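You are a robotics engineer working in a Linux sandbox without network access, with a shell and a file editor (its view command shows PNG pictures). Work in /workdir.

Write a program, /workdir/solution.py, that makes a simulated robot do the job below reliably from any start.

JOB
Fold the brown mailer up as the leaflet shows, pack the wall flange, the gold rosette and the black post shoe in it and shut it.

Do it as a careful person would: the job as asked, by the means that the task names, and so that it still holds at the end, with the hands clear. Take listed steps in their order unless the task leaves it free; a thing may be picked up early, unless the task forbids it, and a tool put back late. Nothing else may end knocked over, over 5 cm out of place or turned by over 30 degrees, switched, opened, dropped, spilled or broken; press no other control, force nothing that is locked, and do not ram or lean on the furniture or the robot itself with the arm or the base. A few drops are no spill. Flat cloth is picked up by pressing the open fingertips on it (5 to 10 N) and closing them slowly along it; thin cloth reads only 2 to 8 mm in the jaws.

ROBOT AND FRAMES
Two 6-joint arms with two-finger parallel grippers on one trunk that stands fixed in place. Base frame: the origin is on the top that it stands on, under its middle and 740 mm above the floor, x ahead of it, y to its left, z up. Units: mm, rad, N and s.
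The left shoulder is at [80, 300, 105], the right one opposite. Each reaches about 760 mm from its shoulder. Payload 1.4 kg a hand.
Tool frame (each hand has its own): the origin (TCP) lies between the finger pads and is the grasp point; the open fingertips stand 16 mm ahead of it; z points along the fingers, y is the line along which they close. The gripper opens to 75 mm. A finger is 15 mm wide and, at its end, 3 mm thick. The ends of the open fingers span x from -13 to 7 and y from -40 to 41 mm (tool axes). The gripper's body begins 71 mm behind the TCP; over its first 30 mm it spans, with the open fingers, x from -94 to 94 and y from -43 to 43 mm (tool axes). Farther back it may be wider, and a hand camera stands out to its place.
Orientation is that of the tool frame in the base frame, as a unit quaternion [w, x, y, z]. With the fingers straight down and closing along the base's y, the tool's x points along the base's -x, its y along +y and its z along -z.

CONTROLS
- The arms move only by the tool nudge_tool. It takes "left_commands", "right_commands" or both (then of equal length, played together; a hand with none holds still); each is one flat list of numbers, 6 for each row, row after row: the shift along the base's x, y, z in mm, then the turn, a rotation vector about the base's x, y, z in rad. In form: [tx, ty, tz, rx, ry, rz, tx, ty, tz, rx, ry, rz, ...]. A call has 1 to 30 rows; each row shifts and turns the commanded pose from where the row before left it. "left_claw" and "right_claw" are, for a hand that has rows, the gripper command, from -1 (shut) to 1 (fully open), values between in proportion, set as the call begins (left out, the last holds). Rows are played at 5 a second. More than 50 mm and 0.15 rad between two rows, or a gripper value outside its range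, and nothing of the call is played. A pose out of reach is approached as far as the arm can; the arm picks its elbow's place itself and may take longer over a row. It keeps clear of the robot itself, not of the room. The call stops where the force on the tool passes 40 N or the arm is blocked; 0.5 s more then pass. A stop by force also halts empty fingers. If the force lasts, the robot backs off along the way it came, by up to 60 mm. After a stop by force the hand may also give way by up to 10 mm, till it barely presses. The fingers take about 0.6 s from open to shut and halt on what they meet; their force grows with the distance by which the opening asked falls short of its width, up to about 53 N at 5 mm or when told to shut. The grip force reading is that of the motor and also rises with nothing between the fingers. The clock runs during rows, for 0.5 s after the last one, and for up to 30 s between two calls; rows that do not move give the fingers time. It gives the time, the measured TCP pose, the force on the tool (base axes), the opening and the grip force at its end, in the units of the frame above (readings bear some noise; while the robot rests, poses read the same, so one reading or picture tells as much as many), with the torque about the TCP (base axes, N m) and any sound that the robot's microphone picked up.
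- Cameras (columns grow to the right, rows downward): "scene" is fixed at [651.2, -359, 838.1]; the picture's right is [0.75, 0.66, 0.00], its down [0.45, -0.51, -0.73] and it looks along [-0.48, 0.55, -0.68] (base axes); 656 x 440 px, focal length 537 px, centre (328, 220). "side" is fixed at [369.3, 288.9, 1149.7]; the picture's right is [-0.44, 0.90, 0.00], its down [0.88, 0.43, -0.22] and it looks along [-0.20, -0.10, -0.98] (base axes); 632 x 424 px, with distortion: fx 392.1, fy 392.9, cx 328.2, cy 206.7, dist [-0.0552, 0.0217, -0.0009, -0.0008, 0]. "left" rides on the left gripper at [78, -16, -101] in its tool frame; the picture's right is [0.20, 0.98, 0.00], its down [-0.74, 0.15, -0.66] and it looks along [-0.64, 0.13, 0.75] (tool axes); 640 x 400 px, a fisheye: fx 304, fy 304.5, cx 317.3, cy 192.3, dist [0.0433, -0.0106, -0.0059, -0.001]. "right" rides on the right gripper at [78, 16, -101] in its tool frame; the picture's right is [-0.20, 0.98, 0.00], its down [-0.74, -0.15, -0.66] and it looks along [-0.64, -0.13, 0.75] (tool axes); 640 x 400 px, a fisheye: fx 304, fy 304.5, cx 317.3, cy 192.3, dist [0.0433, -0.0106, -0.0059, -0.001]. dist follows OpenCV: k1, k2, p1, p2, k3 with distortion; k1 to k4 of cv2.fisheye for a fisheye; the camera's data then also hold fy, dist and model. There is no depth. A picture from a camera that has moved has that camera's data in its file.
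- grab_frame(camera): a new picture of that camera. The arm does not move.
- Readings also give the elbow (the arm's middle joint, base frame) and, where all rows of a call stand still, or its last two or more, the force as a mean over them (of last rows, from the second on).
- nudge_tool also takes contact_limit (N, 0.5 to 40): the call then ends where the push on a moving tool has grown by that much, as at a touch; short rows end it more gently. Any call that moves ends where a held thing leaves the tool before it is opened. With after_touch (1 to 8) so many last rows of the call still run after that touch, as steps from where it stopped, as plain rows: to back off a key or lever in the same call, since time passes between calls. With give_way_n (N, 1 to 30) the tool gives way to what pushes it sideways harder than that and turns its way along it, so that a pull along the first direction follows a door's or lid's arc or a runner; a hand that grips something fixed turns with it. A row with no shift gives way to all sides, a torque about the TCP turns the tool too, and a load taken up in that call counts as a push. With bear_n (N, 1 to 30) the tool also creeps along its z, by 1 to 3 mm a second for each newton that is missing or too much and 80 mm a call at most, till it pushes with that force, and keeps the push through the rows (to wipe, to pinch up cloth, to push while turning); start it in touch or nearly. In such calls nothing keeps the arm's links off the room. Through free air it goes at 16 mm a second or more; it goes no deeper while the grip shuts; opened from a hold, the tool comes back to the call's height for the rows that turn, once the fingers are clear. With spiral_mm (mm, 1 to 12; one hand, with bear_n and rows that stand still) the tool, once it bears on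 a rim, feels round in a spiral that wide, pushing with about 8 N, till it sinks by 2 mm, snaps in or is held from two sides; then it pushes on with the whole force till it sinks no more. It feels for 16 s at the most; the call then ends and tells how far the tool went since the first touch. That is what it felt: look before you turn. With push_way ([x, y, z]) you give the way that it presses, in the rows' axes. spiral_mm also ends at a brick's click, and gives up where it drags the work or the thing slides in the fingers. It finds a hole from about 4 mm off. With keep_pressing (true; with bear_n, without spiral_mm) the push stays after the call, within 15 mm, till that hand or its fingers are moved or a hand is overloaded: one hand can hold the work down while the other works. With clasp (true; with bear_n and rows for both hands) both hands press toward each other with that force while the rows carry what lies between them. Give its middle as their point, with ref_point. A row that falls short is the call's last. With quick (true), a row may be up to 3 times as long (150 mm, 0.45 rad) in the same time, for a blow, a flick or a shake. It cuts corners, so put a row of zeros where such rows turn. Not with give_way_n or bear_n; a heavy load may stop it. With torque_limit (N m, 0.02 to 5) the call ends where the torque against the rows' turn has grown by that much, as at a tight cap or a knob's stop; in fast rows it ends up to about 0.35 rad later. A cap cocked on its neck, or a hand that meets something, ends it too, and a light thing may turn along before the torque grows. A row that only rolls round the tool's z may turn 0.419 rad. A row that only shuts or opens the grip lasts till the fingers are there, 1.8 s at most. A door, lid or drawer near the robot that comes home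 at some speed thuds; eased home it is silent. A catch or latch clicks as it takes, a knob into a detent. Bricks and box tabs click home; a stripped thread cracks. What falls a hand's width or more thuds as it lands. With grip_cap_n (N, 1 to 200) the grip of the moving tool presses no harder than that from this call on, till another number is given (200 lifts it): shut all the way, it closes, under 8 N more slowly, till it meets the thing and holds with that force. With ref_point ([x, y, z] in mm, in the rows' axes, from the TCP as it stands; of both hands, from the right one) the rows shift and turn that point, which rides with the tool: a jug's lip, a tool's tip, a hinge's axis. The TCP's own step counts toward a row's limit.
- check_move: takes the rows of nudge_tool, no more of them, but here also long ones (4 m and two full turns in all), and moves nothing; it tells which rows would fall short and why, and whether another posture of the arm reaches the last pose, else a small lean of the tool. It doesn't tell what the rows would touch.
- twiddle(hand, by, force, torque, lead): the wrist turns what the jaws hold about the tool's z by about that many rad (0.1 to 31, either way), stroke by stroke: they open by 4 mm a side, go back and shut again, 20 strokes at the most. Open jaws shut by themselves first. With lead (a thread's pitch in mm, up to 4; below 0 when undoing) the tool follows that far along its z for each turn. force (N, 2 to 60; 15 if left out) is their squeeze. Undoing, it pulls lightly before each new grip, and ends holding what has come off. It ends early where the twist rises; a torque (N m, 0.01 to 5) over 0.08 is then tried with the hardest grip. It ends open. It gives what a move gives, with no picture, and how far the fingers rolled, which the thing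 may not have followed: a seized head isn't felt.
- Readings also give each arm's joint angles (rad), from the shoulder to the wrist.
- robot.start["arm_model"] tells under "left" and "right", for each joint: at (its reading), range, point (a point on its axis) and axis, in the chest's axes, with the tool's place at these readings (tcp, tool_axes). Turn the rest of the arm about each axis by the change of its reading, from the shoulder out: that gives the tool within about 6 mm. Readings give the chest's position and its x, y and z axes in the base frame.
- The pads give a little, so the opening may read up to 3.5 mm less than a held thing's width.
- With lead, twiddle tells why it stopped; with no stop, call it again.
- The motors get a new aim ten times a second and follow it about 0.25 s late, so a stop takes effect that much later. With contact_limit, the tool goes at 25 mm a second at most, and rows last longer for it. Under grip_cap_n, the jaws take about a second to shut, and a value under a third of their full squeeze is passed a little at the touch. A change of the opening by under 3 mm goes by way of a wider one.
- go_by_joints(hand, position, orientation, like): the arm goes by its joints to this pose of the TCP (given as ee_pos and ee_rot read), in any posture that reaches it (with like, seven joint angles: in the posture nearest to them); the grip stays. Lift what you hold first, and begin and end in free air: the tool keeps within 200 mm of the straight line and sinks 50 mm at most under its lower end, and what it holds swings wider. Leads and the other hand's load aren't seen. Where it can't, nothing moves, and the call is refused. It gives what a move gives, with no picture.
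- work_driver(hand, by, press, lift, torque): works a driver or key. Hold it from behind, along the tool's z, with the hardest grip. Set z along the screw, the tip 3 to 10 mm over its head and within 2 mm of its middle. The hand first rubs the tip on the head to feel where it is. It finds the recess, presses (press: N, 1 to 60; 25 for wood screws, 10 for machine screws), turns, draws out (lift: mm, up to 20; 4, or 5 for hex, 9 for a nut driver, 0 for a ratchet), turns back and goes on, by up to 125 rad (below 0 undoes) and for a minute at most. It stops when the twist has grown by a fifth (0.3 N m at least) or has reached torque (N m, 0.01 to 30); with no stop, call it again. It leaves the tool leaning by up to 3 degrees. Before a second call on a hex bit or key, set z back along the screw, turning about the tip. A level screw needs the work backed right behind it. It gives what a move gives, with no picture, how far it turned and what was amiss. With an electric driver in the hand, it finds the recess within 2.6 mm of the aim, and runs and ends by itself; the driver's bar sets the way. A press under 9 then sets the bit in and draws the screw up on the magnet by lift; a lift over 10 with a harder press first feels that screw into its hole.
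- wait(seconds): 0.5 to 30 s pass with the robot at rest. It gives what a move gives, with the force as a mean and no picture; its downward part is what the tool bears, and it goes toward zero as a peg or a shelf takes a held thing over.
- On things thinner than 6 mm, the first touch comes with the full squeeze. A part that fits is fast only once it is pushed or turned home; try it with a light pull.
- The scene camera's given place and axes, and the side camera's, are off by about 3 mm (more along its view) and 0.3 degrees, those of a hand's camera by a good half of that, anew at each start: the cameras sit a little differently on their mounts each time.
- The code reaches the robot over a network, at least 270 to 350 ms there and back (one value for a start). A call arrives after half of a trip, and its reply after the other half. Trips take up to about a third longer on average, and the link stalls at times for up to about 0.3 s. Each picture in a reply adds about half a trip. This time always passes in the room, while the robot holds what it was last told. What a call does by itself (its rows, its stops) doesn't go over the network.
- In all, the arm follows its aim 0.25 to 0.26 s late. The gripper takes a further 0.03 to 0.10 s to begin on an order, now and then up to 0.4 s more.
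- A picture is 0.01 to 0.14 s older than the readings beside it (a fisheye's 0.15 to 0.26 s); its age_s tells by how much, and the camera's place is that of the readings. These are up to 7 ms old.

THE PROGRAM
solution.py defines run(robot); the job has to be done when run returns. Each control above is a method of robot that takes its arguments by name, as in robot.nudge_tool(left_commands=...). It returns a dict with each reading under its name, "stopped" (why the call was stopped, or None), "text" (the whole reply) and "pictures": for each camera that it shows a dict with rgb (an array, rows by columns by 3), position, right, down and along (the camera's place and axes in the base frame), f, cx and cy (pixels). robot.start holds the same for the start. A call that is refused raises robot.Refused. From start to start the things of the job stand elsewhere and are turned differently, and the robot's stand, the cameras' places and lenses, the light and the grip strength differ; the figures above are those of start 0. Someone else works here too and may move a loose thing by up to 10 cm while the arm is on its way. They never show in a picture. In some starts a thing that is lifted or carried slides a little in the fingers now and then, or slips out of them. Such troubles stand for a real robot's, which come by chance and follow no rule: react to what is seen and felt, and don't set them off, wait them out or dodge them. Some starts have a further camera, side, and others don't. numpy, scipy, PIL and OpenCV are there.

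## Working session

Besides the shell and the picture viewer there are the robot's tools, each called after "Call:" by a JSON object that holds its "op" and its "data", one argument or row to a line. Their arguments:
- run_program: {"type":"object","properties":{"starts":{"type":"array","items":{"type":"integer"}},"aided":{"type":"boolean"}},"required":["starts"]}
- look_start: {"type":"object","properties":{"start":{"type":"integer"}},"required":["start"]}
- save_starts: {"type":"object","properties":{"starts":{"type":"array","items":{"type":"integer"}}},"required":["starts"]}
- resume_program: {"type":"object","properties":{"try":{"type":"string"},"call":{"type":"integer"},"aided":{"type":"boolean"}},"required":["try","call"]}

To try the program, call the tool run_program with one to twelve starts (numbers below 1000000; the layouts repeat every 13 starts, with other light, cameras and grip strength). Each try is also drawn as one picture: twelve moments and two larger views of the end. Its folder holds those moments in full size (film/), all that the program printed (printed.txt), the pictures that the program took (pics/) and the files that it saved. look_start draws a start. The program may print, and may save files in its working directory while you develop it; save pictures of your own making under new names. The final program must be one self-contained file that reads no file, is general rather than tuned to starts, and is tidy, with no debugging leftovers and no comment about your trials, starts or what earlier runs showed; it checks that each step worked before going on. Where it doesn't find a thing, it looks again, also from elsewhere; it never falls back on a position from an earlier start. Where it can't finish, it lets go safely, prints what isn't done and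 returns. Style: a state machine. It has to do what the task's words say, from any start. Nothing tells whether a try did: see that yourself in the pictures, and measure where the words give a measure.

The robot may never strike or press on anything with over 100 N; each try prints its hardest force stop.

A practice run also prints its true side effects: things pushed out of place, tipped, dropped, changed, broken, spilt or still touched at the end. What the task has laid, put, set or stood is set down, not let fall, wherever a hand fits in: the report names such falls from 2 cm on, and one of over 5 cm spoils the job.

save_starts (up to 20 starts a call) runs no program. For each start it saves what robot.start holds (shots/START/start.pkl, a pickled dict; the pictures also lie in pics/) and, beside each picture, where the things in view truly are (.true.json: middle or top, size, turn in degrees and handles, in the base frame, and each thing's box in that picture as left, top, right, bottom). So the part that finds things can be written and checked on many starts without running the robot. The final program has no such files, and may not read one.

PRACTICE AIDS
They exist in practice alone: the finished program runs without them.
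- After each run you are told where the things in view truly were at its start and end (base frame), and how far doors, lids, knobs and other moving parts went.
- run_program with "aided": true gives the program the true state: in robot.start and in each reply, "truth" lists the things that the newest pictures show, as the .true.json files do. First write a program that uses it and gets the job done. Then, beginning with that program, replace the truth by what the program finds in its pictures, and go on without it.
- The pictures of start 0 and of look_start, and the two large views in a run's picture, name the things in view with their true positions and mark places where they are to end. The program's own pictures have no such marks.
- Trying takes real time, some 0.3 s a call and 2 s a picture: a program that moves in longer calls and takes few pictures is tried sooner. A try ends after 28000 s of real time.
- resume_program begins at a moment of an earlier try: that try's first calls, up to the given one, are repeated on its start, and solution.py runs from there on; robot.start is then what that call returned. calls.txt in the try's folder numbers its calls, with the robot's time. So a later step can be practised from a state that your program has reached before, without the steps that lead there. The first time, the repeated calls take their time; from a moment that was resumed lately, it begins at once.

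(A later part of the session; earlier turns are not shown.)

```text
  136 s  slide the mailer
  165 s  slide the mailer
  189 s  prise up the front wall
  229 s  fold the front wall
  269 s  fold the front wall
  306 s  slide the mailer
  343 s  prise up the back ear
  384 s  fold the back ear
  422 s  fold the back ear
  468 s  fold the back ear
  505 s  raise the back wall
  570 s  slide the mailer
  600 s  fold in a front ear
  648 s  fold in a front ear
  695 s  fold in a front ear
  747 s  fold in a front ear
  794 s  prise up the side flap
  828 s  prise up the side flap
  869 s  prise up the side flap
  904 s  roll in a side wall
  975 s  roll in a side wall
 1039 s  pack the wall flange
 1083 s  pack the gold rosette
 1121 s  pack the black post shoe
 1161 s  fold the tuck flap
 1219 s  fold the wing
 1282 s  slide the mailer
 1313 s  fold the wing
 1374 s  overbend a wing
 1424 s  overbend a wing
 1475 s  bring the wings in
 1533 s  tuck the flap in
The mailer is folded, packed and shut.

start 19508: the program ran to its end; ended at 2107 s after 1011 calls; force stops 2, the hardest at 43 N; side effects: none; picture: runs/090_start19508/film.png
truly, at the start (base frame, mm): brown mailer middle [136.0, 109.0, 2.0], turned -100.0 degrees; wall flange middle [252.0, -291.0, 24.0], turned -10.0 degrees; brown mailer inside top [140.0, 108.0, 3.0], turned -100.0 degrees; gold rosette middle [266.0, -207.0, 24.0], turned -10.0 degrees; black post shoe middle [281.0, -124.0, 23.0], turned -10.0 degrees; brown mailer left lid wing middle [334.0, 190.0, 2.0], turned to 0.0 degrees (shut 90.0, open 0.0); order board middle [266.0, -207.0, 8.0], turned -10.0 degrees; brown mailer left back ear middle [245.0, 212.0, 2.0], turned to 0.0 degrees (shut 90.0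, open 0.0); leaflet middle [538.0, 112.0, 133.0], turned -87.0 degrees; brown mailer left inner wall middle [171.0, 317.0, 2.0], turned to 0.0 degrees (shut 90.0, open 0.0); brown mailer tuck flap middle [401.0, 64.0, 2.0], turned to -0.0 degrees (shut 90.0, open 0.0); brown mailer lid middle [316.0, 79.0, 2.0], turned to -0.0 degrees (shut 90.0, open 0.0); brown mailer left wall top middle [165.0, 279.0, 2.0], turned to 0.0 degrees (shut 90.0, open 0.0); brown mailer left outer wall middle [158.0, 241.0, 2.0], turned to -0.0 degrees (shut 90.0, open 0.0); brown mailer back wall middle [227.0, 94.0, 2.0], turned to -0.0 degrees (shut 90.0, open 0.0); brown mailer right lid wing middle [297.0, -33.0, 2.0], turned to 0.0 degrees (shut 90.0, open 0.0)
truly, at the end (base frame, mm): brown mailer middle [137.0, -8.0, 2.0], turned -94.0 degrees; order board middle [287.0, -206.0, 8.0], turned -10.0 degrees; brown mailer right wall top middle [130.0, -103.0, 73.0], turned to 84.7 degrees (shut 90.0, open 0.0); brown mailer right outer wall middle [130.0, -106.0, 37.0], turned to 89.6 degrees (shut 90.0, open 0.0); leaflet middle [538.0, 112.0, 133.0], turned -87.0 degrees; brown mailer left wall top middle [144.0, 87.0, 73.0], turned to 84.5 degrees (shut 90.0, open 0.0); brown mailer right lid wing middle [137.0, -96.0, 44.0], turned to 89.2 degrees (shut 90.0, open 0.0); brown mailer right inner wall middle [131.0, -99.0, 38.0], turned to 94.7 degrees (shut 90.0, open 0.0); brown mailer left outer wall middle [144.0, 90.0, 37.0], turned to 89.6 degrees (shut 90.0, open 0.0); brown mailer left lid wing middle [149.0, 79.0, 44.0], turned to 89.1 degrees (shut 90.0, open 0.0); brown mailer left inner wall middle [143.0, 83.0, 38.0], turned to 95.0 degrees (shut 90.0, open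 0.0); brown mailer right front ear middle [97.0, -101.0, 37.0], turned to 89.5 degrees (shut 90.0, open 0.0); brown mailer left front ear middle [110.0, 89.0, 37.0], turned to 89.5 degrees (shut 90.0, open 0.0)
truly, parts that move: brown mailer left lid wing turns from 90 (shut) to 0 (open) degrees: 0 at the start, 0 to 109.7 on the way, 89.1 at the end; brown mailer left back ear turns from 90 (shut) to 0 (open) degrees: 0 at the start, 0 to 151.6 on the way, 89.5 at the end; brown mailer left inner wall turns from 90 (shut) to 0 (open) degrees: 0 at the start, 0 to 109 on the way, 95 at the end; brown mailer tuck flap turns from 90 (shut) to 0 (open) degrees: -0 at the start, -0 to 113.1 on the way, 84.2 at the end; brown mailer lid turns from 90 (shut) to 0 (open) degrees: -0 at the start, -9.2 to 95.1 on the way, 95 at the end; brown mailer left wall top turns from 90 (shut) to 0 (open) degrees: 0 at the start, -0.6 to 89.4 on the way, 84.5 at the end; brown mailer left outer wall turns from 90 (shut) to 0 (open) degrees: -0 at the start, -3.5 to 90.4 on the way, 89.6 at the end; brown mailer back wall turns from 90 (shut) to 0 (open) degrees: -0 at the start, -0.4 to 92.4 on the way, 87.3 at the end
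   69 s  push the board aside
  108 s  prise up the back ear
  152 s  prise up the back ear
  195 s  fold the back ear
  229 s  slide the mailer
  257 s  prise up the front wall
  285 s  setback in folding up the front wall and the back ears: the fingertip missed the flap's edge
  293 s  slide the mailer
  327 s  prise up the front wall
  370 s  slide the mailer
  403 s  fold the front wall
  436 s  slide the mailer
  462 s  fold the front wall
  500 s  fold the back ear
  543 s  slide the mailer
  582 s  fold the back ear
  598 s  setback in folding up the front wall and the back ears: a move was stopped
  614 s  fold the back ear
  659 s  fold the back ear
  698 s  slide the mailer
  724 s  raise the back wall
  793 s  slide the mailer
  828 s  fold in a front ear
  882 s  fold in a front ear
  932 s  prise up the side flap
  974 s  slide the mailer
 1009 s  fold in a front ear
 1059 s  fold in a front ear
 1110 s  prise up the side flap
 1153 s  slide the mailer
 1180 s  roll in a side wall
 1188 s  setback in rolling in the side walls: the stroke is out of reach
 1196 s  slide the mailer
 1228 s  roll in a side wall
 1297 s  slide the mailer
 1334 s  roll in a side wall
 1402 s  slide the mailer
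 1436 s  pack the wall flange
 1478 s  pack the gold rosette
 1487 s  setback in packing the parts: the gold rosette is not where it was
 1506 s  pack the gold rosette
 1548 s  pack the black post shoe
 1585 s  fold the tuck flap
 1647 s  slide the mailer
 1682 s  fold the wing
 1740 s  slide the mailer
 1769 s  fold the wing
 1833 s  overbend a wing
 1880 s  overbend a wing
 1931 s  push the board back
 1966 s  bring the wings in
 2008 s  tuck the flap in
The mailer is folded, packed and shut.

start 19509: the program ran to its end; ended at 1732 s after 822 calls; force stops 0; side effects: none; picture: runs/090_start19509/film.png
truly, at the start (base frame, mm): brown mailer middle [184.0, 225.0, 2.0], turned 94.0 degrees; wall flange middle [43.0, 577.0, 24.0], turned -95.0 degrees; brown mailer inside top [180.0, 224.0, 3.0], turned 94.0 degrees; gold rosette middle [128.0, 570.0, 24.0], turned -95.0 degrees; black post shoe middle [213.0, 563.0, 23.0], turned -95.0 degrees; brown mailer front wall middle [276.0, 230.0, 2.0], turned to -0.0 degrees (shut 90.0, open 0.0); brown mailer right front ear middle [267.0, 350.0, 2.0], turned to -0.0 degrees (shut 90.0, open 0.0); brown mailer left front ear middle [282.0, 110.0, 2.0], turned to -0.0 degrees (shut 90.0, open 0.0); brown mailer right outer wall middle [176.0, 358.0, 2.0], turned to 0.0 degrees (shut 90.0, open 0.0); brown mailer right wall top middle [173.0, 397.0, 2.0], turned to 0.0 degrees (shut 90.0, open 0.0); brown mailer right inner wall middle [171.0, 435.0, 2.0], turned to 0.0 degrees (shut 90.0, open 0.0); brown mailer left outer wall middle [192.0, 91.0, 2.0], turned to -0.0 degrees (shut 90.0, open 0.0); brown mailer right back ear middle [86.0, 339.0, 2.0], turned to 0.0 degrees (shut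 90.0, open 0.0); brown mailer back wall middle [92.0, 219.0, 2.0], turned to 0.0 degrees (shut 90.0, open 0.0); brown mailer left wall top middle [195.0, 52.0, 2.0], turned to 0.0 degrees (shut 90.0, open 0.0); brown mailer left inner wall middle [197.0, 14.0, 2.0], turned to 0.0 degrees (shut 90.0, open 0.0)
truly, at the end (base frame, mm): order board middle [128.0, 570.0, 8.0], turned -95.0 degrees; brown mailer right wall top middle [232.0, -101.0, 73.0], turned to 84.2 degrees (shut 90.0, open 0.0); brown mailer right outer wall middle [232.0, -105.0, 37.0], turned to 89.6 degrees (shut 90.0, open 0.0); brown mailer left wall top middle [232.0, 89.0, 73.0], turned to 83.9 degrees (shut 90.0, open 0.0); brown mailer right inner wall middle [232.0, -98.0, 38.0], turned to 95.2 degrees (shut 90.0, open 0.0); brown mailer right lid wing middle [234.0, -94.0, 44.0], turned to 89.2 degrees (shut 90.0, open 0.0); brown mailer left outer wall middle [232.0, 92.0, 37.0], turned to 89.6 degrees (shut 90.0, open 0.0); brown mailer right front ear middle [199.0, -101.0, 37.0], turned to 89.5 degrees (shut 90.0, open 0.0); brown mailer left inner wall middle [232.0, 85.0, 38.0], turned to 95.6 degrees (shut 90.0, open 0.0); brown mailer left lid wing middle [233.0, 81.0, 44.0], turned to 89.1 degrees (shut 90.0, open 0.0); brown mailer left front ear middle [199.0, 89.0, 37.0], turned to 89.5 degrees (shut 90.0, open 0.0)
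truly, parts that move: brown mailer front wall turns from 90 (shut) to 0 (open) degrees: -0 at the start, -0 to 153.6 on the way, 87.1 at the end; brown mailer right front ear turns from 90 (shut) to 0 (open) degrees: -0 at the start, -47.9 to 149.9 on the way, 89.5 at the end; brown mailer left front ear turns from 90 (shut) to 0 (open) degrees: -0 at the start, -47.9 to 150.4 on the way, 89.5 at the end; brown mailer right outer wall turns from 90 (shut) to 0 (open) degrees: 0 at the start, -1.4 to 90.3 on the way, 89.6 at the end; brown mailer right wall top turns from 90 (shut) to 0 (open) degrees: 0 at the start, -0.8 to 88.5 on the way, 84.2 at the end; brown mailer right inner wall turns from 90 (shut) to 0 (open) degrees: 0 at the start, -0.1 to 108.8 on the way, 95.2 at the end; brown mailer left outer wall turns from 90 (shut) to 0 (open) degrees: -0 at the start, -4.3 to 90.4 on the way, 89.6 at the end; brown mailer right back ear turns from 90 (shut) to 0 (open) degrees: 0 at the start, 0 to 152.4 on the way, 89.5 at the end
   58 s  prise up the front wall
   97 s  fold the front wall
  136 s  slide the mailer
  175 s  fold the front wall
  220 s  prise up the back ear
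  259 s  slide the mailer
  296 s  fold the back ear
  339 s  slide the mailer
  379 s  prise up the back ear
  431 s  fold the back ear
  469 s  fold the back ear
  515 s  raise the back wall
  582 s  slide the mailer
  611 s  fold in a front ear
  661 s  fold in a front ear
  708 s  slide the mailer
  741 s  fold in a front ear
  790 s  fold in a front ear
  838 s  prise up the side flap
  878 s  slide the mailer
  910 s  prise up the side flap
  956 s  slide the mailer
  992 s  roll in a side wall
 1060 s  roll in a side wall
 1134 s  slide the mailer
 1147 s  setback in sliding the mailer to where both hands reach it: a fingertip has landed on the card's edge
 1156 s  slide the mailer
 1178 s  pack the wall flange
 1223 s  pack the gold rosette
 1265 s  pack the black post shoe
 1308 s  fold the tuck flap
 1375 s  fold the wing
 1438 s  fold the wing
 1487 s  overbend a wing
 1534 s  overbend a wing
 1584 s  bring the wings in
 1624 s  tuck the flap in
The mailer is folded, packed and shut.

start 19510: the program ran to its end; ended at 1944 s after 907 calls; force stops 0; side effects: none; picture: runs/090_start19510/film.png
truly, at the start (base frame, mm): brown mailer middle [169.0, 93.0, 2.0], turned 106.0 degrees; wall flange middle [182.0, 586.0, 24.0], turned 173.0 degrees; brown mailer inside top [165.0, 92.0, 3.0], turned 106.0 degrees; gold rosette middle [171.0, 502.0, 24.0], turned 173.0 degrees; black post shoe middle [161.0, 417.0, 23.0], turned 173.0 degrees; brown mailer right front ear middle [223.0, 234.0, 2.0], turned to -0.0 degrees (shut 90.0, open 0.0); brown mailer front wall middle [257.0, 119.0, 2.0], turned to 0.0 degrees (shut 90.0, open 0.0); brown mailer left inner wall middle [227.0, -109.0, 2.0], turned to 0.0 degrees (shut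 90.0, open 0.0); brown mailer right outer wall middle [132.0, 222.0, 2.0], turned to -0.0 degrees (shut 90.0, open 0.0); brown mailer right wall top middle [121.0, 260.0, 2.0], turned to 0.0 degrees (shut 90.0, open 0.0); brown mailer right inner wall middle [111.0, 296.0, 2.0], turned to 0.0 degrees (shut 90.0, open 0.0); brown mailer left wall top middle [216.0, -73.0, 2.0], turned to 0.0 degrees (shut 90.0, open 0.0); order board middle [171.0, 502.0, 8.0], turned 173.0 degrees; brown mailer left front ear middle [289.0, 3.0, 2.0], turned to -0.0 degrees (shut 90.0, open 0.0); brown mailer left outer wall middle [205.0, -35.0, 2.0], turned to -0.0 degrees (shut 90.0, open 0.0); brown mailer right back ear middle [48.0, 184.0, 2.0], turned to 0.0 degrees (shut 90.0, open 0.0)
truly, at the end (base frame, mm): order board middle [172.0, 502.0, 8.0], turned 173.0 degrees; brown mailer right wall top middle [148.0, -116.0, 73.0], turned to 84.0 degrees (shut 90.0, open 0.0); brown mailer right outer wall middle [148.0, -119.0, 37.0], turned to 89.6 degrees (shut 90.0, open 0.0); brown mailer right inner wall middle [148.0, -112.0, 38.0], turned to 95.4 degrees (shut 90.0, open 0.0); brown mailer right front ear middle [113.0, -115.0, 38.0], turned to 89.5 degrees (shut 90.0, open 0.0); brown mailer left wall top middle [153.0, 74.0, 73.0], turned to 84.1 degrees (shut 90.0, open 0.0); brown mailer left outer wall middle [153.0, 78.0, 37.0], turned to 89.6 degrees (shut 90.0, open 0.0); brown mailer left lid wing middle [163.0, 66.0, 44.0], turned to 89.0 degrees (shut 90.0, open 0.0); brown mailer left inner wall middle [153.0, 71.0, 38.0], turned to 95.4 degrees (shut 90.0, open 0.0); brown mailer left front ear middle [119.0, 75.0, 38.0], turned to 89.5 degrees (shut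 90.0, open 0.0); brown mailer back wall middle [210.0, -22.0, 37.0], turned to 84.6 degrees (shut 90.0, open 0.0)
truly, parts that move: brown mailer right front ear turns from 90 (shut) to 0 (open) degrees: -0 at the start, -62.7 to 149.6 on the way, 89.5 at the end; brown mailer front wall turns from 90 (shut) to 0 (open) degrees: 0 at the start, 0 to 154.1 on the way, 84.8 at the end; brown mailer left inner wall turns from 90 (shut) to 0 (open) degrees: 0 at the start, -0.1 to 110.2 on the way, 95.4 at the end; brown mailer right outer wall turns from 90 (shut) to 0 (open) degrees: -0 at the start, -1.7 to 90.6 on the way, 89.6 at the end; brown mailer right wall top turns from 90 (shut) to 0 (open) degrees: 0 at the start, -0.6 to 89.7 on the way, 84 at the end; brown mailer right inner wall turns from 90 (shut) to 0 (open) degrees: 0 at the start, -0.1 to 112.5 on the way, 95.4 at the end; brown mailer left wall top turns from 90 (shut) to 0 (open) degrees: 0 at the start, -0.8 to 93.5 on the way, 84.1 at the end; brown mailer left front ear turns from 90 (shut) to 0 (open) degrees: -0 at the start, -49.9 to 150.1 on the way, 89.5 at the end
   74 s  prise up the front wall
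  116 s  fold the front wall
  156 s  slide the mailer
  192 s  fold the front wall
  231 s  slide the mailer
  273 s  prise up the back ear
  317 s  fold the back ear
  356 s  slide the mailer
  389 s  prise up the back ear
  432 s  slide the mailer
  461 s  slide the mailer
  489 s  fold the back ear
  526 s  fold the back ear
  572 s  slide the mailer
  600 s  slide the mailer
  627 s  fold the back ear
  670 s  slide the mailer
  706 s  slide the mailer
  733 s  raise the back wall
  743 s  setback in raising the back wall: the stroke is out of reach
  749 s  slide the mailer
  782 s  raise the back wall
  850 s  slide the mailer
  885 s  fold in a front ear
  938 s  fold in a front ear
  988 s  fold in a front ear
 1038 s  fold in a front ear
 1090 s  prise up the side flap
 1131 s  prise up the side flap
 1172 s  roll in a side wall
 1238 s  roll in a side wall
 1304 s  pack the wall flange
 1352 s  pack the gold rosette
 1391 s  pack the black post shoe
 1430 s  fold the tuck flap
 1494 s  slide the mailer
 1532 s  fold the wing
 1587 s  slide the mailer
 1618 s  fold the wing
 1683 s  overbend a wing
 1742 s  overbend a wing
 1799 s  bring the wings in
 1844 s  tuck the flap in
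The mailer is folded, packed and shut.

start 19511: the program ran to its end; ended at 1890 s after 911 calls; force stops 0; side effects: none; picture: runs/090_start19511/film.png
truly, at the start (base frame, mm): brown mailer middle [140.0, 79.0, 2.0], turned -74.0 degrees; wall flange middle [344.0, -350.0, 24.0], turned 25.0 degrees; brown mailer inside top [144.0, 80.0, 3.0], turned -74.0 degrees; gold rosette middle [307.0, -273.0, 24.0], turned 25.0 degrees; black post shoe middle [271.0, -196.0, 23.0], turned 25.0 degrees; order board middle [307.0, -273.0, 8.0], turned 25.0 degrees; brown mailer left lid wing middle [283.0, 239.0, 2.0], turned to 0.0 degrees (shut 90.0, open 0.0); brown mailer tuck flap middle [398.0, 155.0, 2.0], turned to -0.0 degrees (shut 90.0, open 0.0); leaflet middle [540.0, 131.0, 133.0], turned -89.0 degrees; brown mailer lid middle [315.0, 130.0, 2.0], turned to -0.0 degrees (shut 90.0, open 0.0); brown mailer left back ear middle [193.0, 220.0, 2.0], turned to 0.0 degrees (shut 90.0, open 0.0); brown mailer back wall middle [228.0, 105.0, 2.0], turned to -0.0 degrees (shut 90.0, open 0.0); brown mailer right inner wall middle [199.0, -123.0, 2.0], turned to 0.0 degrees (shut 90.0, open 0.0); brown mailer right lid wing middle [347.0, 21.0, 2.0], turned to 0.0 degrees (shut 90.0, open 0.0); brown mailer right wall top middle [188.0, -87.0, 2.0], turned to 0.0 degrees (shut 90.0, open 0.0); brown mailer left outer wall middle [102.0, 208.0, 2.0], turned to -0.0 degrees (shut 90.0, open 0.0)
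truly, at the end (base frame, mm): order board middle [311.0, -269.0, 8.0], turned 23.0 degrees; brown mailer right wall top middle [211.0, -90.0, 73.0], turned to 85.7 degrees (shut 90.0, open 0.0); brown mailer left wall top middle [215.0, 100.0, 73.0], turned to 88.1 degrees (shut 90.0, open 0.0); brown mailer right outer wall middle [211.0, -93.0, 37.0], turned to 89.6 degrees (shut 90.0, open 0.0); brown mailer left outer wall middle [215.0, 104.0, 37.0], turned to 89.6 degrees (shut 90.0, open 0.0); brown mailer right inner wall middle [211.0, -86.0, 38.0], turned to 93.7 degrees (shut 90.0, open 0.0); brown mailer left inner wall middle [215.0, 97.0, 38.0], turned to 92.3 degrees (shut 90.0, open 0.0); brown mailer left lid wing middle [216.0, 93.0, 44.0], turned to 88.2 degrees (shut 90.0, open 0.0); leaflet middle [541.0, 132.0, 133.0], turned -89.0 degrees; brown mailer right front ear middle [178.0, -89.0, 37.0], turned to 89.5 degrees (shut 90.0, open 0.0); brown mailer left front ear middle [181.0, 101.0, 37.0], turned to 89.5 degrees (shut 90.0, open 0.0)
truly, parts that move: brown mailer left lid wing turns from 90 (shut) to 0 (open) degrees: 0 at the start, -1.9 to 110.1 on the way, 88.2 at the end; brown mailer tuck flap turns from 90 (shut) to 0 (open) degrees: -0 at the start, -0.1 to 110.5 on the way, 88.2 at the end; brown mailer lid turns from 90 (shut) to 0 (open) degrees: -0 at the start, -4.6 to 91.4 on the way, 91.3 at the end; brown mailer left back ear turns from 90 (shut) to 0 (open) degrees: 0 at the start, 0 to 152 on the way, 89.5 at the end; brown mailer back wall turns from 90 (shut) to 0 (open) degrees: -0 at the start, -0.4 to 92.4 on the way, 91.1 at the end; brown mailer right inner wall turns from 90 (shut) to 0 (open) degrees: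 0 at the start, -0.3 to 109.2 on the way, 93.7 at the end; brown mailer right lid wing turns from 90 (shut) to 0 (open) degrees: 0 at the start, 0 to 113 on the way, 89.2 at the end; brown mailer right wall top turns from 90 (shut) to 0 (open) degrees: 0 at the start, -1.1 to 90.3 on the way, 85.7 at the end
   69 s  push the board aside
   96 s  prise up the back ear
  136 s  fold the back ear
  179 s  slide the mailer
  206 s  prise up the front wall
  246 s  prise up the front wall
  288 s  fold the front wall
  324 s  slide the mailer
  364 s  slide the mailer
  387 s  fold the front wall
  427 s  slide the mailer
  466 s  prise up the back ear
  524 s  fold the back ear
  570 s  fold the back ear
  603 s  fold the back ear
  649 s  raise the back wall
  720 s  slide the mailer
  748 s  fold in a front ear
  799 s  fold in a front ear
  848 s  fold in a front ear
  896 s  fold in a front ear
  944 s  prise up the side flap
  985 s  prise up the side flap
 1028 s  roll in a side wall
 1130 s  setback in rolling in the side walls: the tabs did not click home
 1150 s  roll in a side wall
 1214 s  roll in a side wall
 1280 s  slide the mailer
 1308 s  pack the wall flange
 1350 s  pack the gold rosette
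 1386 s  pack the black post shoe
 1425 s  fold the tuck flap
 1486 s  fold the wing
 1548 s  fold the wing
 1617 s  overbend a wing
 1668 s  overbend a wing
 1718 s  push the board back
 1749 s  bring the wings in
 1789 s  tuck the flap in
The mailer is folded, packed and shut.

start 19512: the program ran to its end; ended at 1805 s after 852 calls; force stops 0; side effects: none; picture: runs/090_start19512/film.png
truly, at the start (base frame, mm): brown mailer middle [132.0, -75.0, 2.0], turned -97.0 degrees; wall flange middle [171.0, -455.0, 24.0], turned -122.0 degrees; brown mailer inside top [136.0, -76.0, 3.0], turned -97.0 degrees; gold rosette middle [243.0, -500.0, 24.0], turned -122.0 degrees; black post shoe middle [315.0, -545.0, 23.0], turned -122.0 degrees; order board middle [243.0, -500.0, 8.0], turned -122.0 degrees; brown mailer left lid wing middle [326.0, 16.0, 2.0], turned to 0.0 degrees (shut 90.0, open 0.0); brown mailer left inner wall middle [157.0, 134.0, 2.0], turned to 0.0 degrees (shut 90.0, open 0.0); brown mailer left back ear middle [236.0, 33.0, 2.0], turned to 0.0 degrees (shut 90.0, open 0.0); brown mailer left wall top middle [152.0, 96.0, 2.0], turned to 0.0 degrees (shut 90.0, open 0.0); brown mailer left outer wall middle [148.0, 58.0, 2.0], turned to -0.0 degrees (shut 90.0, open 0.0); brown mailer right inner wall middle [108.0, -285.0, 2.0], turned to 0.0 degrees (shut 90.0, open 0.0); brown mailer right wall top middle [112.0, -247.0, 2.0], turned to 0.0 degrees (shut 90.0, open 0.0); brown mailer lid middle [314.0, -97.0, 2.0], turned to -0.0 degrees (shut 90.0, open 0.0); brown mailer tuck flap middle [400.0, -107.0, 2.0], turned to -0.0 degrees (shut 90.0, open 0.0); leaflet middle [540.0, -106.0, 133.0], turned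 -89.0 degrees
truly, at the end (base frame, mm): order board middle [243.0, -500.0, 8.0], turned -122.0 degrees; brown mailer right wall top middle [153.0, -121.0, 73.0], turned to 85.0 degrees (shut 90.0, open 0.0); brown mailer right outer wall middle [152.0, -124.0, 37.0], turned to 89.6 degrees (shut 90.0, open 0.0); brown mailer right inner wall middle [153.0, -117.0, 38.0], turned to 94.4 degrees (shut 90.0, open 0.0); brown mailer right lid wing middle [156.0, -114.0, 44.0], turned to 89.2 degrees (shut 90.0, open 0.0); leaflet middle [540.0, -106.0, 133.0], turned -89.0 degrees; brown mailer left wall top middle [187.0, 66.0, 73.0], turned to 85.1 degrees (shut 90.0, open 0.0); brown mailer left outer wall middle [187.0, 70.0, 37.0], turned to 89.6 degrees (shut 90.0, open 0.0); brown mailer left inner wall middle [186.0, 63.0, 38.0], turned to 94.3 degrees (shut 90.0, open 0.0); brown mailer left lid wing middle [187.0, 58.0, 44.0], turned to 89.2 degrees (shut 90.0, open 0.0); brown mailer left front ear middle [156.0, 72.0, 36.0], turned to 89.5 degrees (shut 90.0, open 0.0); brown mailer back wall middle [225.0, -37.0, 37.0], turned to 91.1 degrees (shut 90.0, open 0.0); brown mailer lid middle [170.0, -27.0, 70.0], turned to 91.3 degrees (shut 90.0, open 0.0)
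truly, parts that move: brown mailer left lid wing turns from 90 (shut) to 0 (open) degrees: 0 at the start, -1.6 to 111.3 on the way, 89.2 at the end; brown mailer left inner wall turns from 90 (shut) to 0 (open) degrees: 0 at the start, 0 to 109.9 on the way, 94.3 at the end; brown mailer left back ear turns from 90 (shut) to 0 (open) degrees: 0 at the start, 0 to 152.7 on the way, 89.5 at the end; brown mailer left wall top turns from 90 (shut) to 0 (open) degrees: 0 at the start, -0.9 to 98 on the way, 85.1 at the end; brown mailer left outer wall turns from 90 (shut) to 0 (open) degrees: -0 at the start, -1.4 to 90.3 on the way, 89.6 at the end; brown mailer right inner wall turns from 90 (shut) to 0 (open) degrees: 0 at the start, -0.1 to 107.2 on the way, 94.4 at the end; brown mailer right wall top turns from 90 (shut) to 0 (open) degrees: 0 at the start, -0.8 to 89.3 on the way, 85 at the end; brown mailer lid turns from 90 (shut) to 0 (open) degrees: -0 at the start, -3.5 to 91.4 on the way, 91.3 at the end
   79 s  prise up the back ear
  119 s  fold the back ear
  156 s  slide the mailer
  185 s  prise up the front wall
  224 s  slide the mailer
  256 s  fold the front wall
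  295 s  slide the mailer
  334 s  fold the front wall
  372 s  slide the mailer
  408 s  prise up the back ear
  453 s  fold the back ear
  492 s  fold the back ear
  535 s  fold the back ear
  580 s  raise the back wall
  648 s  slide the mailer
  681 s  fold in a front ear
  729 s  fold in a front ear
  782 s  prise up the side flap
  822 s  slide the mailer
  855 s  fold in a front ear
  904 s  slide the mailer
  940 s  fold in a front ear
  986 s  prise up the side flap
 1025 s  roll in a side wall
 1095 s  slide the mailer
 1126 s  roll in a side wall
 1186 s  slide the mailer
 1215 s  pack the wall flange
 1257 s  pack the gold rosette
 1295 s  pack the black post shoe
 1336 s  fold the tuck flap
 1400 s  fold the wing
 1464 s  slide the mailer
 1497 s  fold the wing
 1560 s  overbend a wing
 1613 s  overbend a wing
 1663 s  bring the wings in
 1706 s  tuck the flap in
The mailer is folded, packed and shut.
```

```bash
cd /workdir; cmp solution.py bak/090/solution.py && echo same; wc -l solution.py src/*; ls runs | grep ^090
```

```text
same
  2795 solution.py
   146 src/m0_head.py
   178 src/m1_arm.py
   151 src/m2_mailer.py
   406 src/m3_sight.py
    49 src/m3b_parts.py
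   356 src/m4_plan.py
   182 src/m5_body.py
   165 src/m5_eyes.py
   879 src/m6_ops.py
   283 src/m7_job.py
  5590 total
090_start19500
090_start19501
090_start19502
090_start19503
090_start19505
090_start19506
090_start19507
090_start19508
090_start19509
090_start19510
090_start19511
090_start19512
```

```bash
cd /workdir; cat src/m7_job.py
```

```text
# ------------------------------------------------------------------------------- state machine

class State(Enum):
    SURVEY = "finding the mailer"
    FIND_PARTS = "finding the parts"
    MAKE_ROOM = "making room beside the board"
    FLAPS = "folding up the front wall and the back ears"
    BACK_WALL = "raising the back wall"
    STATION = "sliding the mailer to where both hands reach it"
    EARS = "folding in the front ears"
    SIDE_WALLS = "rolling in the side walls"
    PACK = "packing the parts"
    LID_FLAPS = "folding the tuck flap and the wings"
    BOARD_BACK = "seeing to it that the board is in its place"
    WINGS = "bringing the wings in"
    TUCK = "shutting the lid"
    INSPECT = "checking that the mailer stays shut"
    DONE = "done"


MOST_VISITS = 40        # to one state
MOST_SETBACKS = 14


class Job:
    """Each state has a method of its name, which does one step if what was last seen calls for it, and returns the next."""

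    def __init__(self, robot):
        self.world = World()
        self.body = Body(robot, self.world)
        self.eyes = Eyes(self.body, self.world)
        self.state, self.visits = State.SURVEY, Counter()
        self.setbacks = 0
        self.failures = 0       # of steps, one after the other
        self.slides = 0         # since the last other step
        self.undo = []          # what has to be done, from last to first, if the present step fails
        self.latest = None      # the hand and the last pose of the latest stroke
        self.put_back = None    # returns the part last picked up to its place
        self.unsure = set()     # parts that have to be looked for again
        self.packed = []
        self.home = None        # the board's pose as it was found

    def run(self):
        try:
            while self.state is not State.DONE:
                self.advance()
            print("The mailer is folded, packed and shut.")
        except (GiveUp, self.body.robot.Refused) as reason:
            self.unwind()
            self.clear_hands()
            states = list(State)
            print(f"Stopped: {reason}. Not done:", "; ".join(state.value for state in states[states.index(self.state):-1]))

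    def advance(self):
        self.visits[self.state] += 1
        if self.visits[self.state] > MOST_VISITS:
            raise GiveUp("no progress in " + self.state.value)
        try:
            self.state = getattr(self, self.state.name.lower())()
        except Setback as setback:
            self.recover(setback)

    # The states

    def survey(self):
        self.eyes.survey(with_hands=self.setbacks > 1)
        return State.FIND_PARTS

    def find_parts(self):
        """The parts lie in a row along their board, which the hands and the mailer have to keep clear of."""
        self.eyes.find_parts(list(PARTS))
        row = np.array(list(self.world.parts.values()))
        middle = row.mean(0)
        length = np.linalg.svd(row - middle)[2][0, :2]
        x, y = length * np.sign(length @ (middle - MAIN_STATION)[:2])
        self.world.board = on_table((middle[0], middle[1], np.degrees(np.arctan2(-x, y))))
        if self.home is None:
            self.home = self.world.board
        return State.MAKE_ROOM

    def make_room(self):
        """A board that is in the way is pushed aside, if a hand will be able to push it back."""
        world, distance = self.world, room_wanted(self.world)
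        if distance < 40 or self.visits[self.state] > 3:
            return State.FLAPS
        there, back = (best_push(self.body.planner, world.board @ shift(first * EY), last - first)
                       for first, last in ((0, distance), (distance, 0)))
        if not (there and back):
            return State.FLAPS
        self.report("push the board aside")
        self.attempt(push_board, [there])
        return State.FIND_PARTS

    def flaps(self):
        return self.work_on(flap_steps(self.world), State.BACK_WALL)

    def back_wall(self):
        if self.world.angles["back"] > 30:
            return State.STATION
        if self.world.angles["back"] < 10 and flap_steps(self.world):
            return State.FLAPS
        return self.work_on([back_wall_step(self.world)])

    def station(self):
        legs = self.body.planner.way_to(MAIN_STATION) if self.slides < 3 else []
        if legs:
            self.slide(legs)
            return State.STATION
        self.slides = 0
        return State.PACK if all(is_locked(self.world.angles, s) for s in (1, -1)) else State.EARS

    def ears(self):
        return self.work_on(ear_steps(self.world), State.SIDE_WALLS)

    def side_walls(self):
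        if ear_steps(self.world):
            return State.EARS
        sides = [s for s in (1, -1) if not is_locked(self.world.angles, s)]
        return self.work_on([roll_in_step(self.world, s) for s in sides], State.STATION)

    def pack(self):
        name = next((name for name in PARTS if name not in self.packed), None)
        if name is None:
            return State.LID_FLAPS
        if any(arm.loaded for arm in self.body.arms.values()):
            self.put_back()
        elif name in self.unsure:
            self.eyes.find_parts([name])
            self.unsure.remove(name)
        elif not self.world.has_inside(name):
            self.work_on([pack_step(self.body.planner, name)])
            if name not in self.unsure and self.world.has_inside(name) and not self.eyes.sees_packed(self.latest[0], name):
                self.unsure.add(name)
        else:
            self.packed.append(name)
        return State.PACK

    def lid_flaps(self):
        for name, last in (("tuck", 98), (("wing", 1), 95), (("wing", -1), 95)):
            if self.world.angles[name] < 33:
                return self.work_on(lid_flap_steps(self.world, name, last))
        wide = [s for s in (1, -1) if self.world.angles["wing", s] < 59 and self.visits[self.state] < 14]
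        return self.work_on([overbend_step(self.world, s) for s in wide], State.BOARD_BACK, needed=False)

    def board_back(self):
        """The board goes back while the mailer can still be slid out of its way, and stops short of touching it."""
        world, planner = self.world, self.body.planner
        distance = (inverse(world.board) @ self.home)[1, 3]
        if distance > -36:
            return State.WINGS
        later = replace(world, board=world.board @ shift(distance * EY))
        short = max(10 - later.board_gap(world.place[None])[0], 0)
        legs = planner.way_to(station_beside(later)) if short > 12 and self.slides < 3 else []
        if legs:
            self.slide(legs)
            return State.BOARD_BACK
        self.slides = 0
        way = best_push(planner, world.board, distance + short)
        if way is None or short > 28:
            raise Setback("there is no way to push the board back")
        self.report("push the board back")
        self.attempt(push_board, [way])
        return State.LID_FLAPS

    def wings(self):
        """Wings that are between the walls keep the lid low; caught on the walls' tops, they do not."""
        angles = self.world.angles
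        inside = angles["lid"] > 33 and all(angles["wing", s] > 72 for s in (1, -1))
        return self.work_on([] if inside else [wings_step(self.world)], State.TUCK)

    def tuck(self):
        angles, slope = self.world.angles, lid_slope(self.world.angles)
        if slope < 7:
            return State.INSPECT
        if self.world.footing(self.world.place) < -50:
            raise GiveUp("the mailer has come too near the table's edge")
        if slope > 65 or (slope > 40 and min(angles["wing", s] for s in (1, -1)) < 66):
            return State.WINGS
        if slope < 36:
            return self.work_on([shut_step(self.world) if flap_is_inside(angles) else reopen_step(self.world)])
        return self.work_on([tuck_step(self.world)])

    def inspect(self):
        self.clear_hands()
        self.body.wait(5)
        self.look([RIGHT], {"lid": (30, 100)})
        if lid_slope(self.world.angles) > 7:
            return State.TUCK
        self.clear_hands()
        return State.DONE

    # What the states have in common

    def work_on(self, steps, then=None, needed=True):
        """Do the best of these steps, or slide the mailer to where it can be done; with no step left, go on to then."""
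        if not steps:
            return then
        step, ways, legs = self.body.planner.choose(steps, slide=self.slides < 3)
        if step is None:
            self.slides = 0
            if not needed:
                return then
            self.look([HANDS[self.setbacks % 2]], {})
            raise Setback("there is no way to " + steps[0].name)
        if legs:
            self.slide(legs)
        else:
            self.slides = 0
            self.report(step.name)
            self.attempt(step.run, ways, step.sweep)
        return self.state

    def slide(self, legs):
        self.slides += 1
        for way, path in legs:
            self.report("slide the mailer")
            self.attempt(partial(slide, path), [way])
            off = self.world.place - path[-1]
            if norm(vec(off[0], off[1], 2 * wrap(off[2]))) > 25:
                return

    def attempt(self, run, ways, sweep=()):
        """Do a step with these strokes, and look at what has come of it."""
        passed = [dict(self.world.angles)]
        self.undo, self.latest = [], None
        try:
            self.body.park(OTHER[ways[-1].hand])
            run(self, *ways)
            self.undo, self.failures = [], 0
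        except Setback as setback:
            self.failures += 1
            passed += sweep
            if self.latest:
                self.body.planner.shunned.append(self.latest)
            self.recover(setback)
        passed.append(self.world.angles)
        spans = {name: sorted(angles[name] for angles in passed) for name in free_hinges(self.world.angles)}
        ranges = {name: (span[0] - (6 if abs(span[0]) < 6 else 12), span[-1] + 20)
                  for name, span in spans.items() if np.ptp(span) > 6}
        self.look([way.hand for way in ways], ranges)

    def look(self, hands, ranges):
        """If the mailer is not seen at once, it may have tipped back, or its flaps may stand otherwise than expected."""
        world = self.world
        for _ in range(3):
            with suppress(Unseen):
                return self.eyes.look(hands, ranges)
            ranges = {name: (world.angles[name] - 45, world.angles[name] + 45) for name in free_hinges(world.angles)} | ranges
            hands = [OTHER[hands[0]]]
            if 10 < world.angles["back"] < 70:
                flaps = [way for s in (1, -1) for way in pressing_ways(world, s, 35)]
                for way in self.body.planner.rate([flaps], world.place[None])[1][0] or ():
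                    with suppress(Setback):
                        right_mailer(self, way)
        raise GiveUp("the mailer can no longer be made out")

    def recover(self, setback):
        self.report(f"setback in {self.state.value}: {setback}")
        self.unwind()
        if isinstance(setback, Lost):
            self.unsure.add(setback.name)
        self.setbacks += 1
        if self.setbacks > MOST_SETBACKS:
            raise GiveUp("too much went wrong in " + self.state.value)

    def report(self, text):
        print(f"{self.body.reply['time_s']:5.0f} s  {text}")

    def unwind(self):
        while self.undo:
            with suppress(Setback):
                self.undo.pop()()

    def clear_hands(self):
        for hand in HANDS:
            with suppress(Setback):
                self.body.park(hand)


def run(robot):
    Job(robot).run()
```

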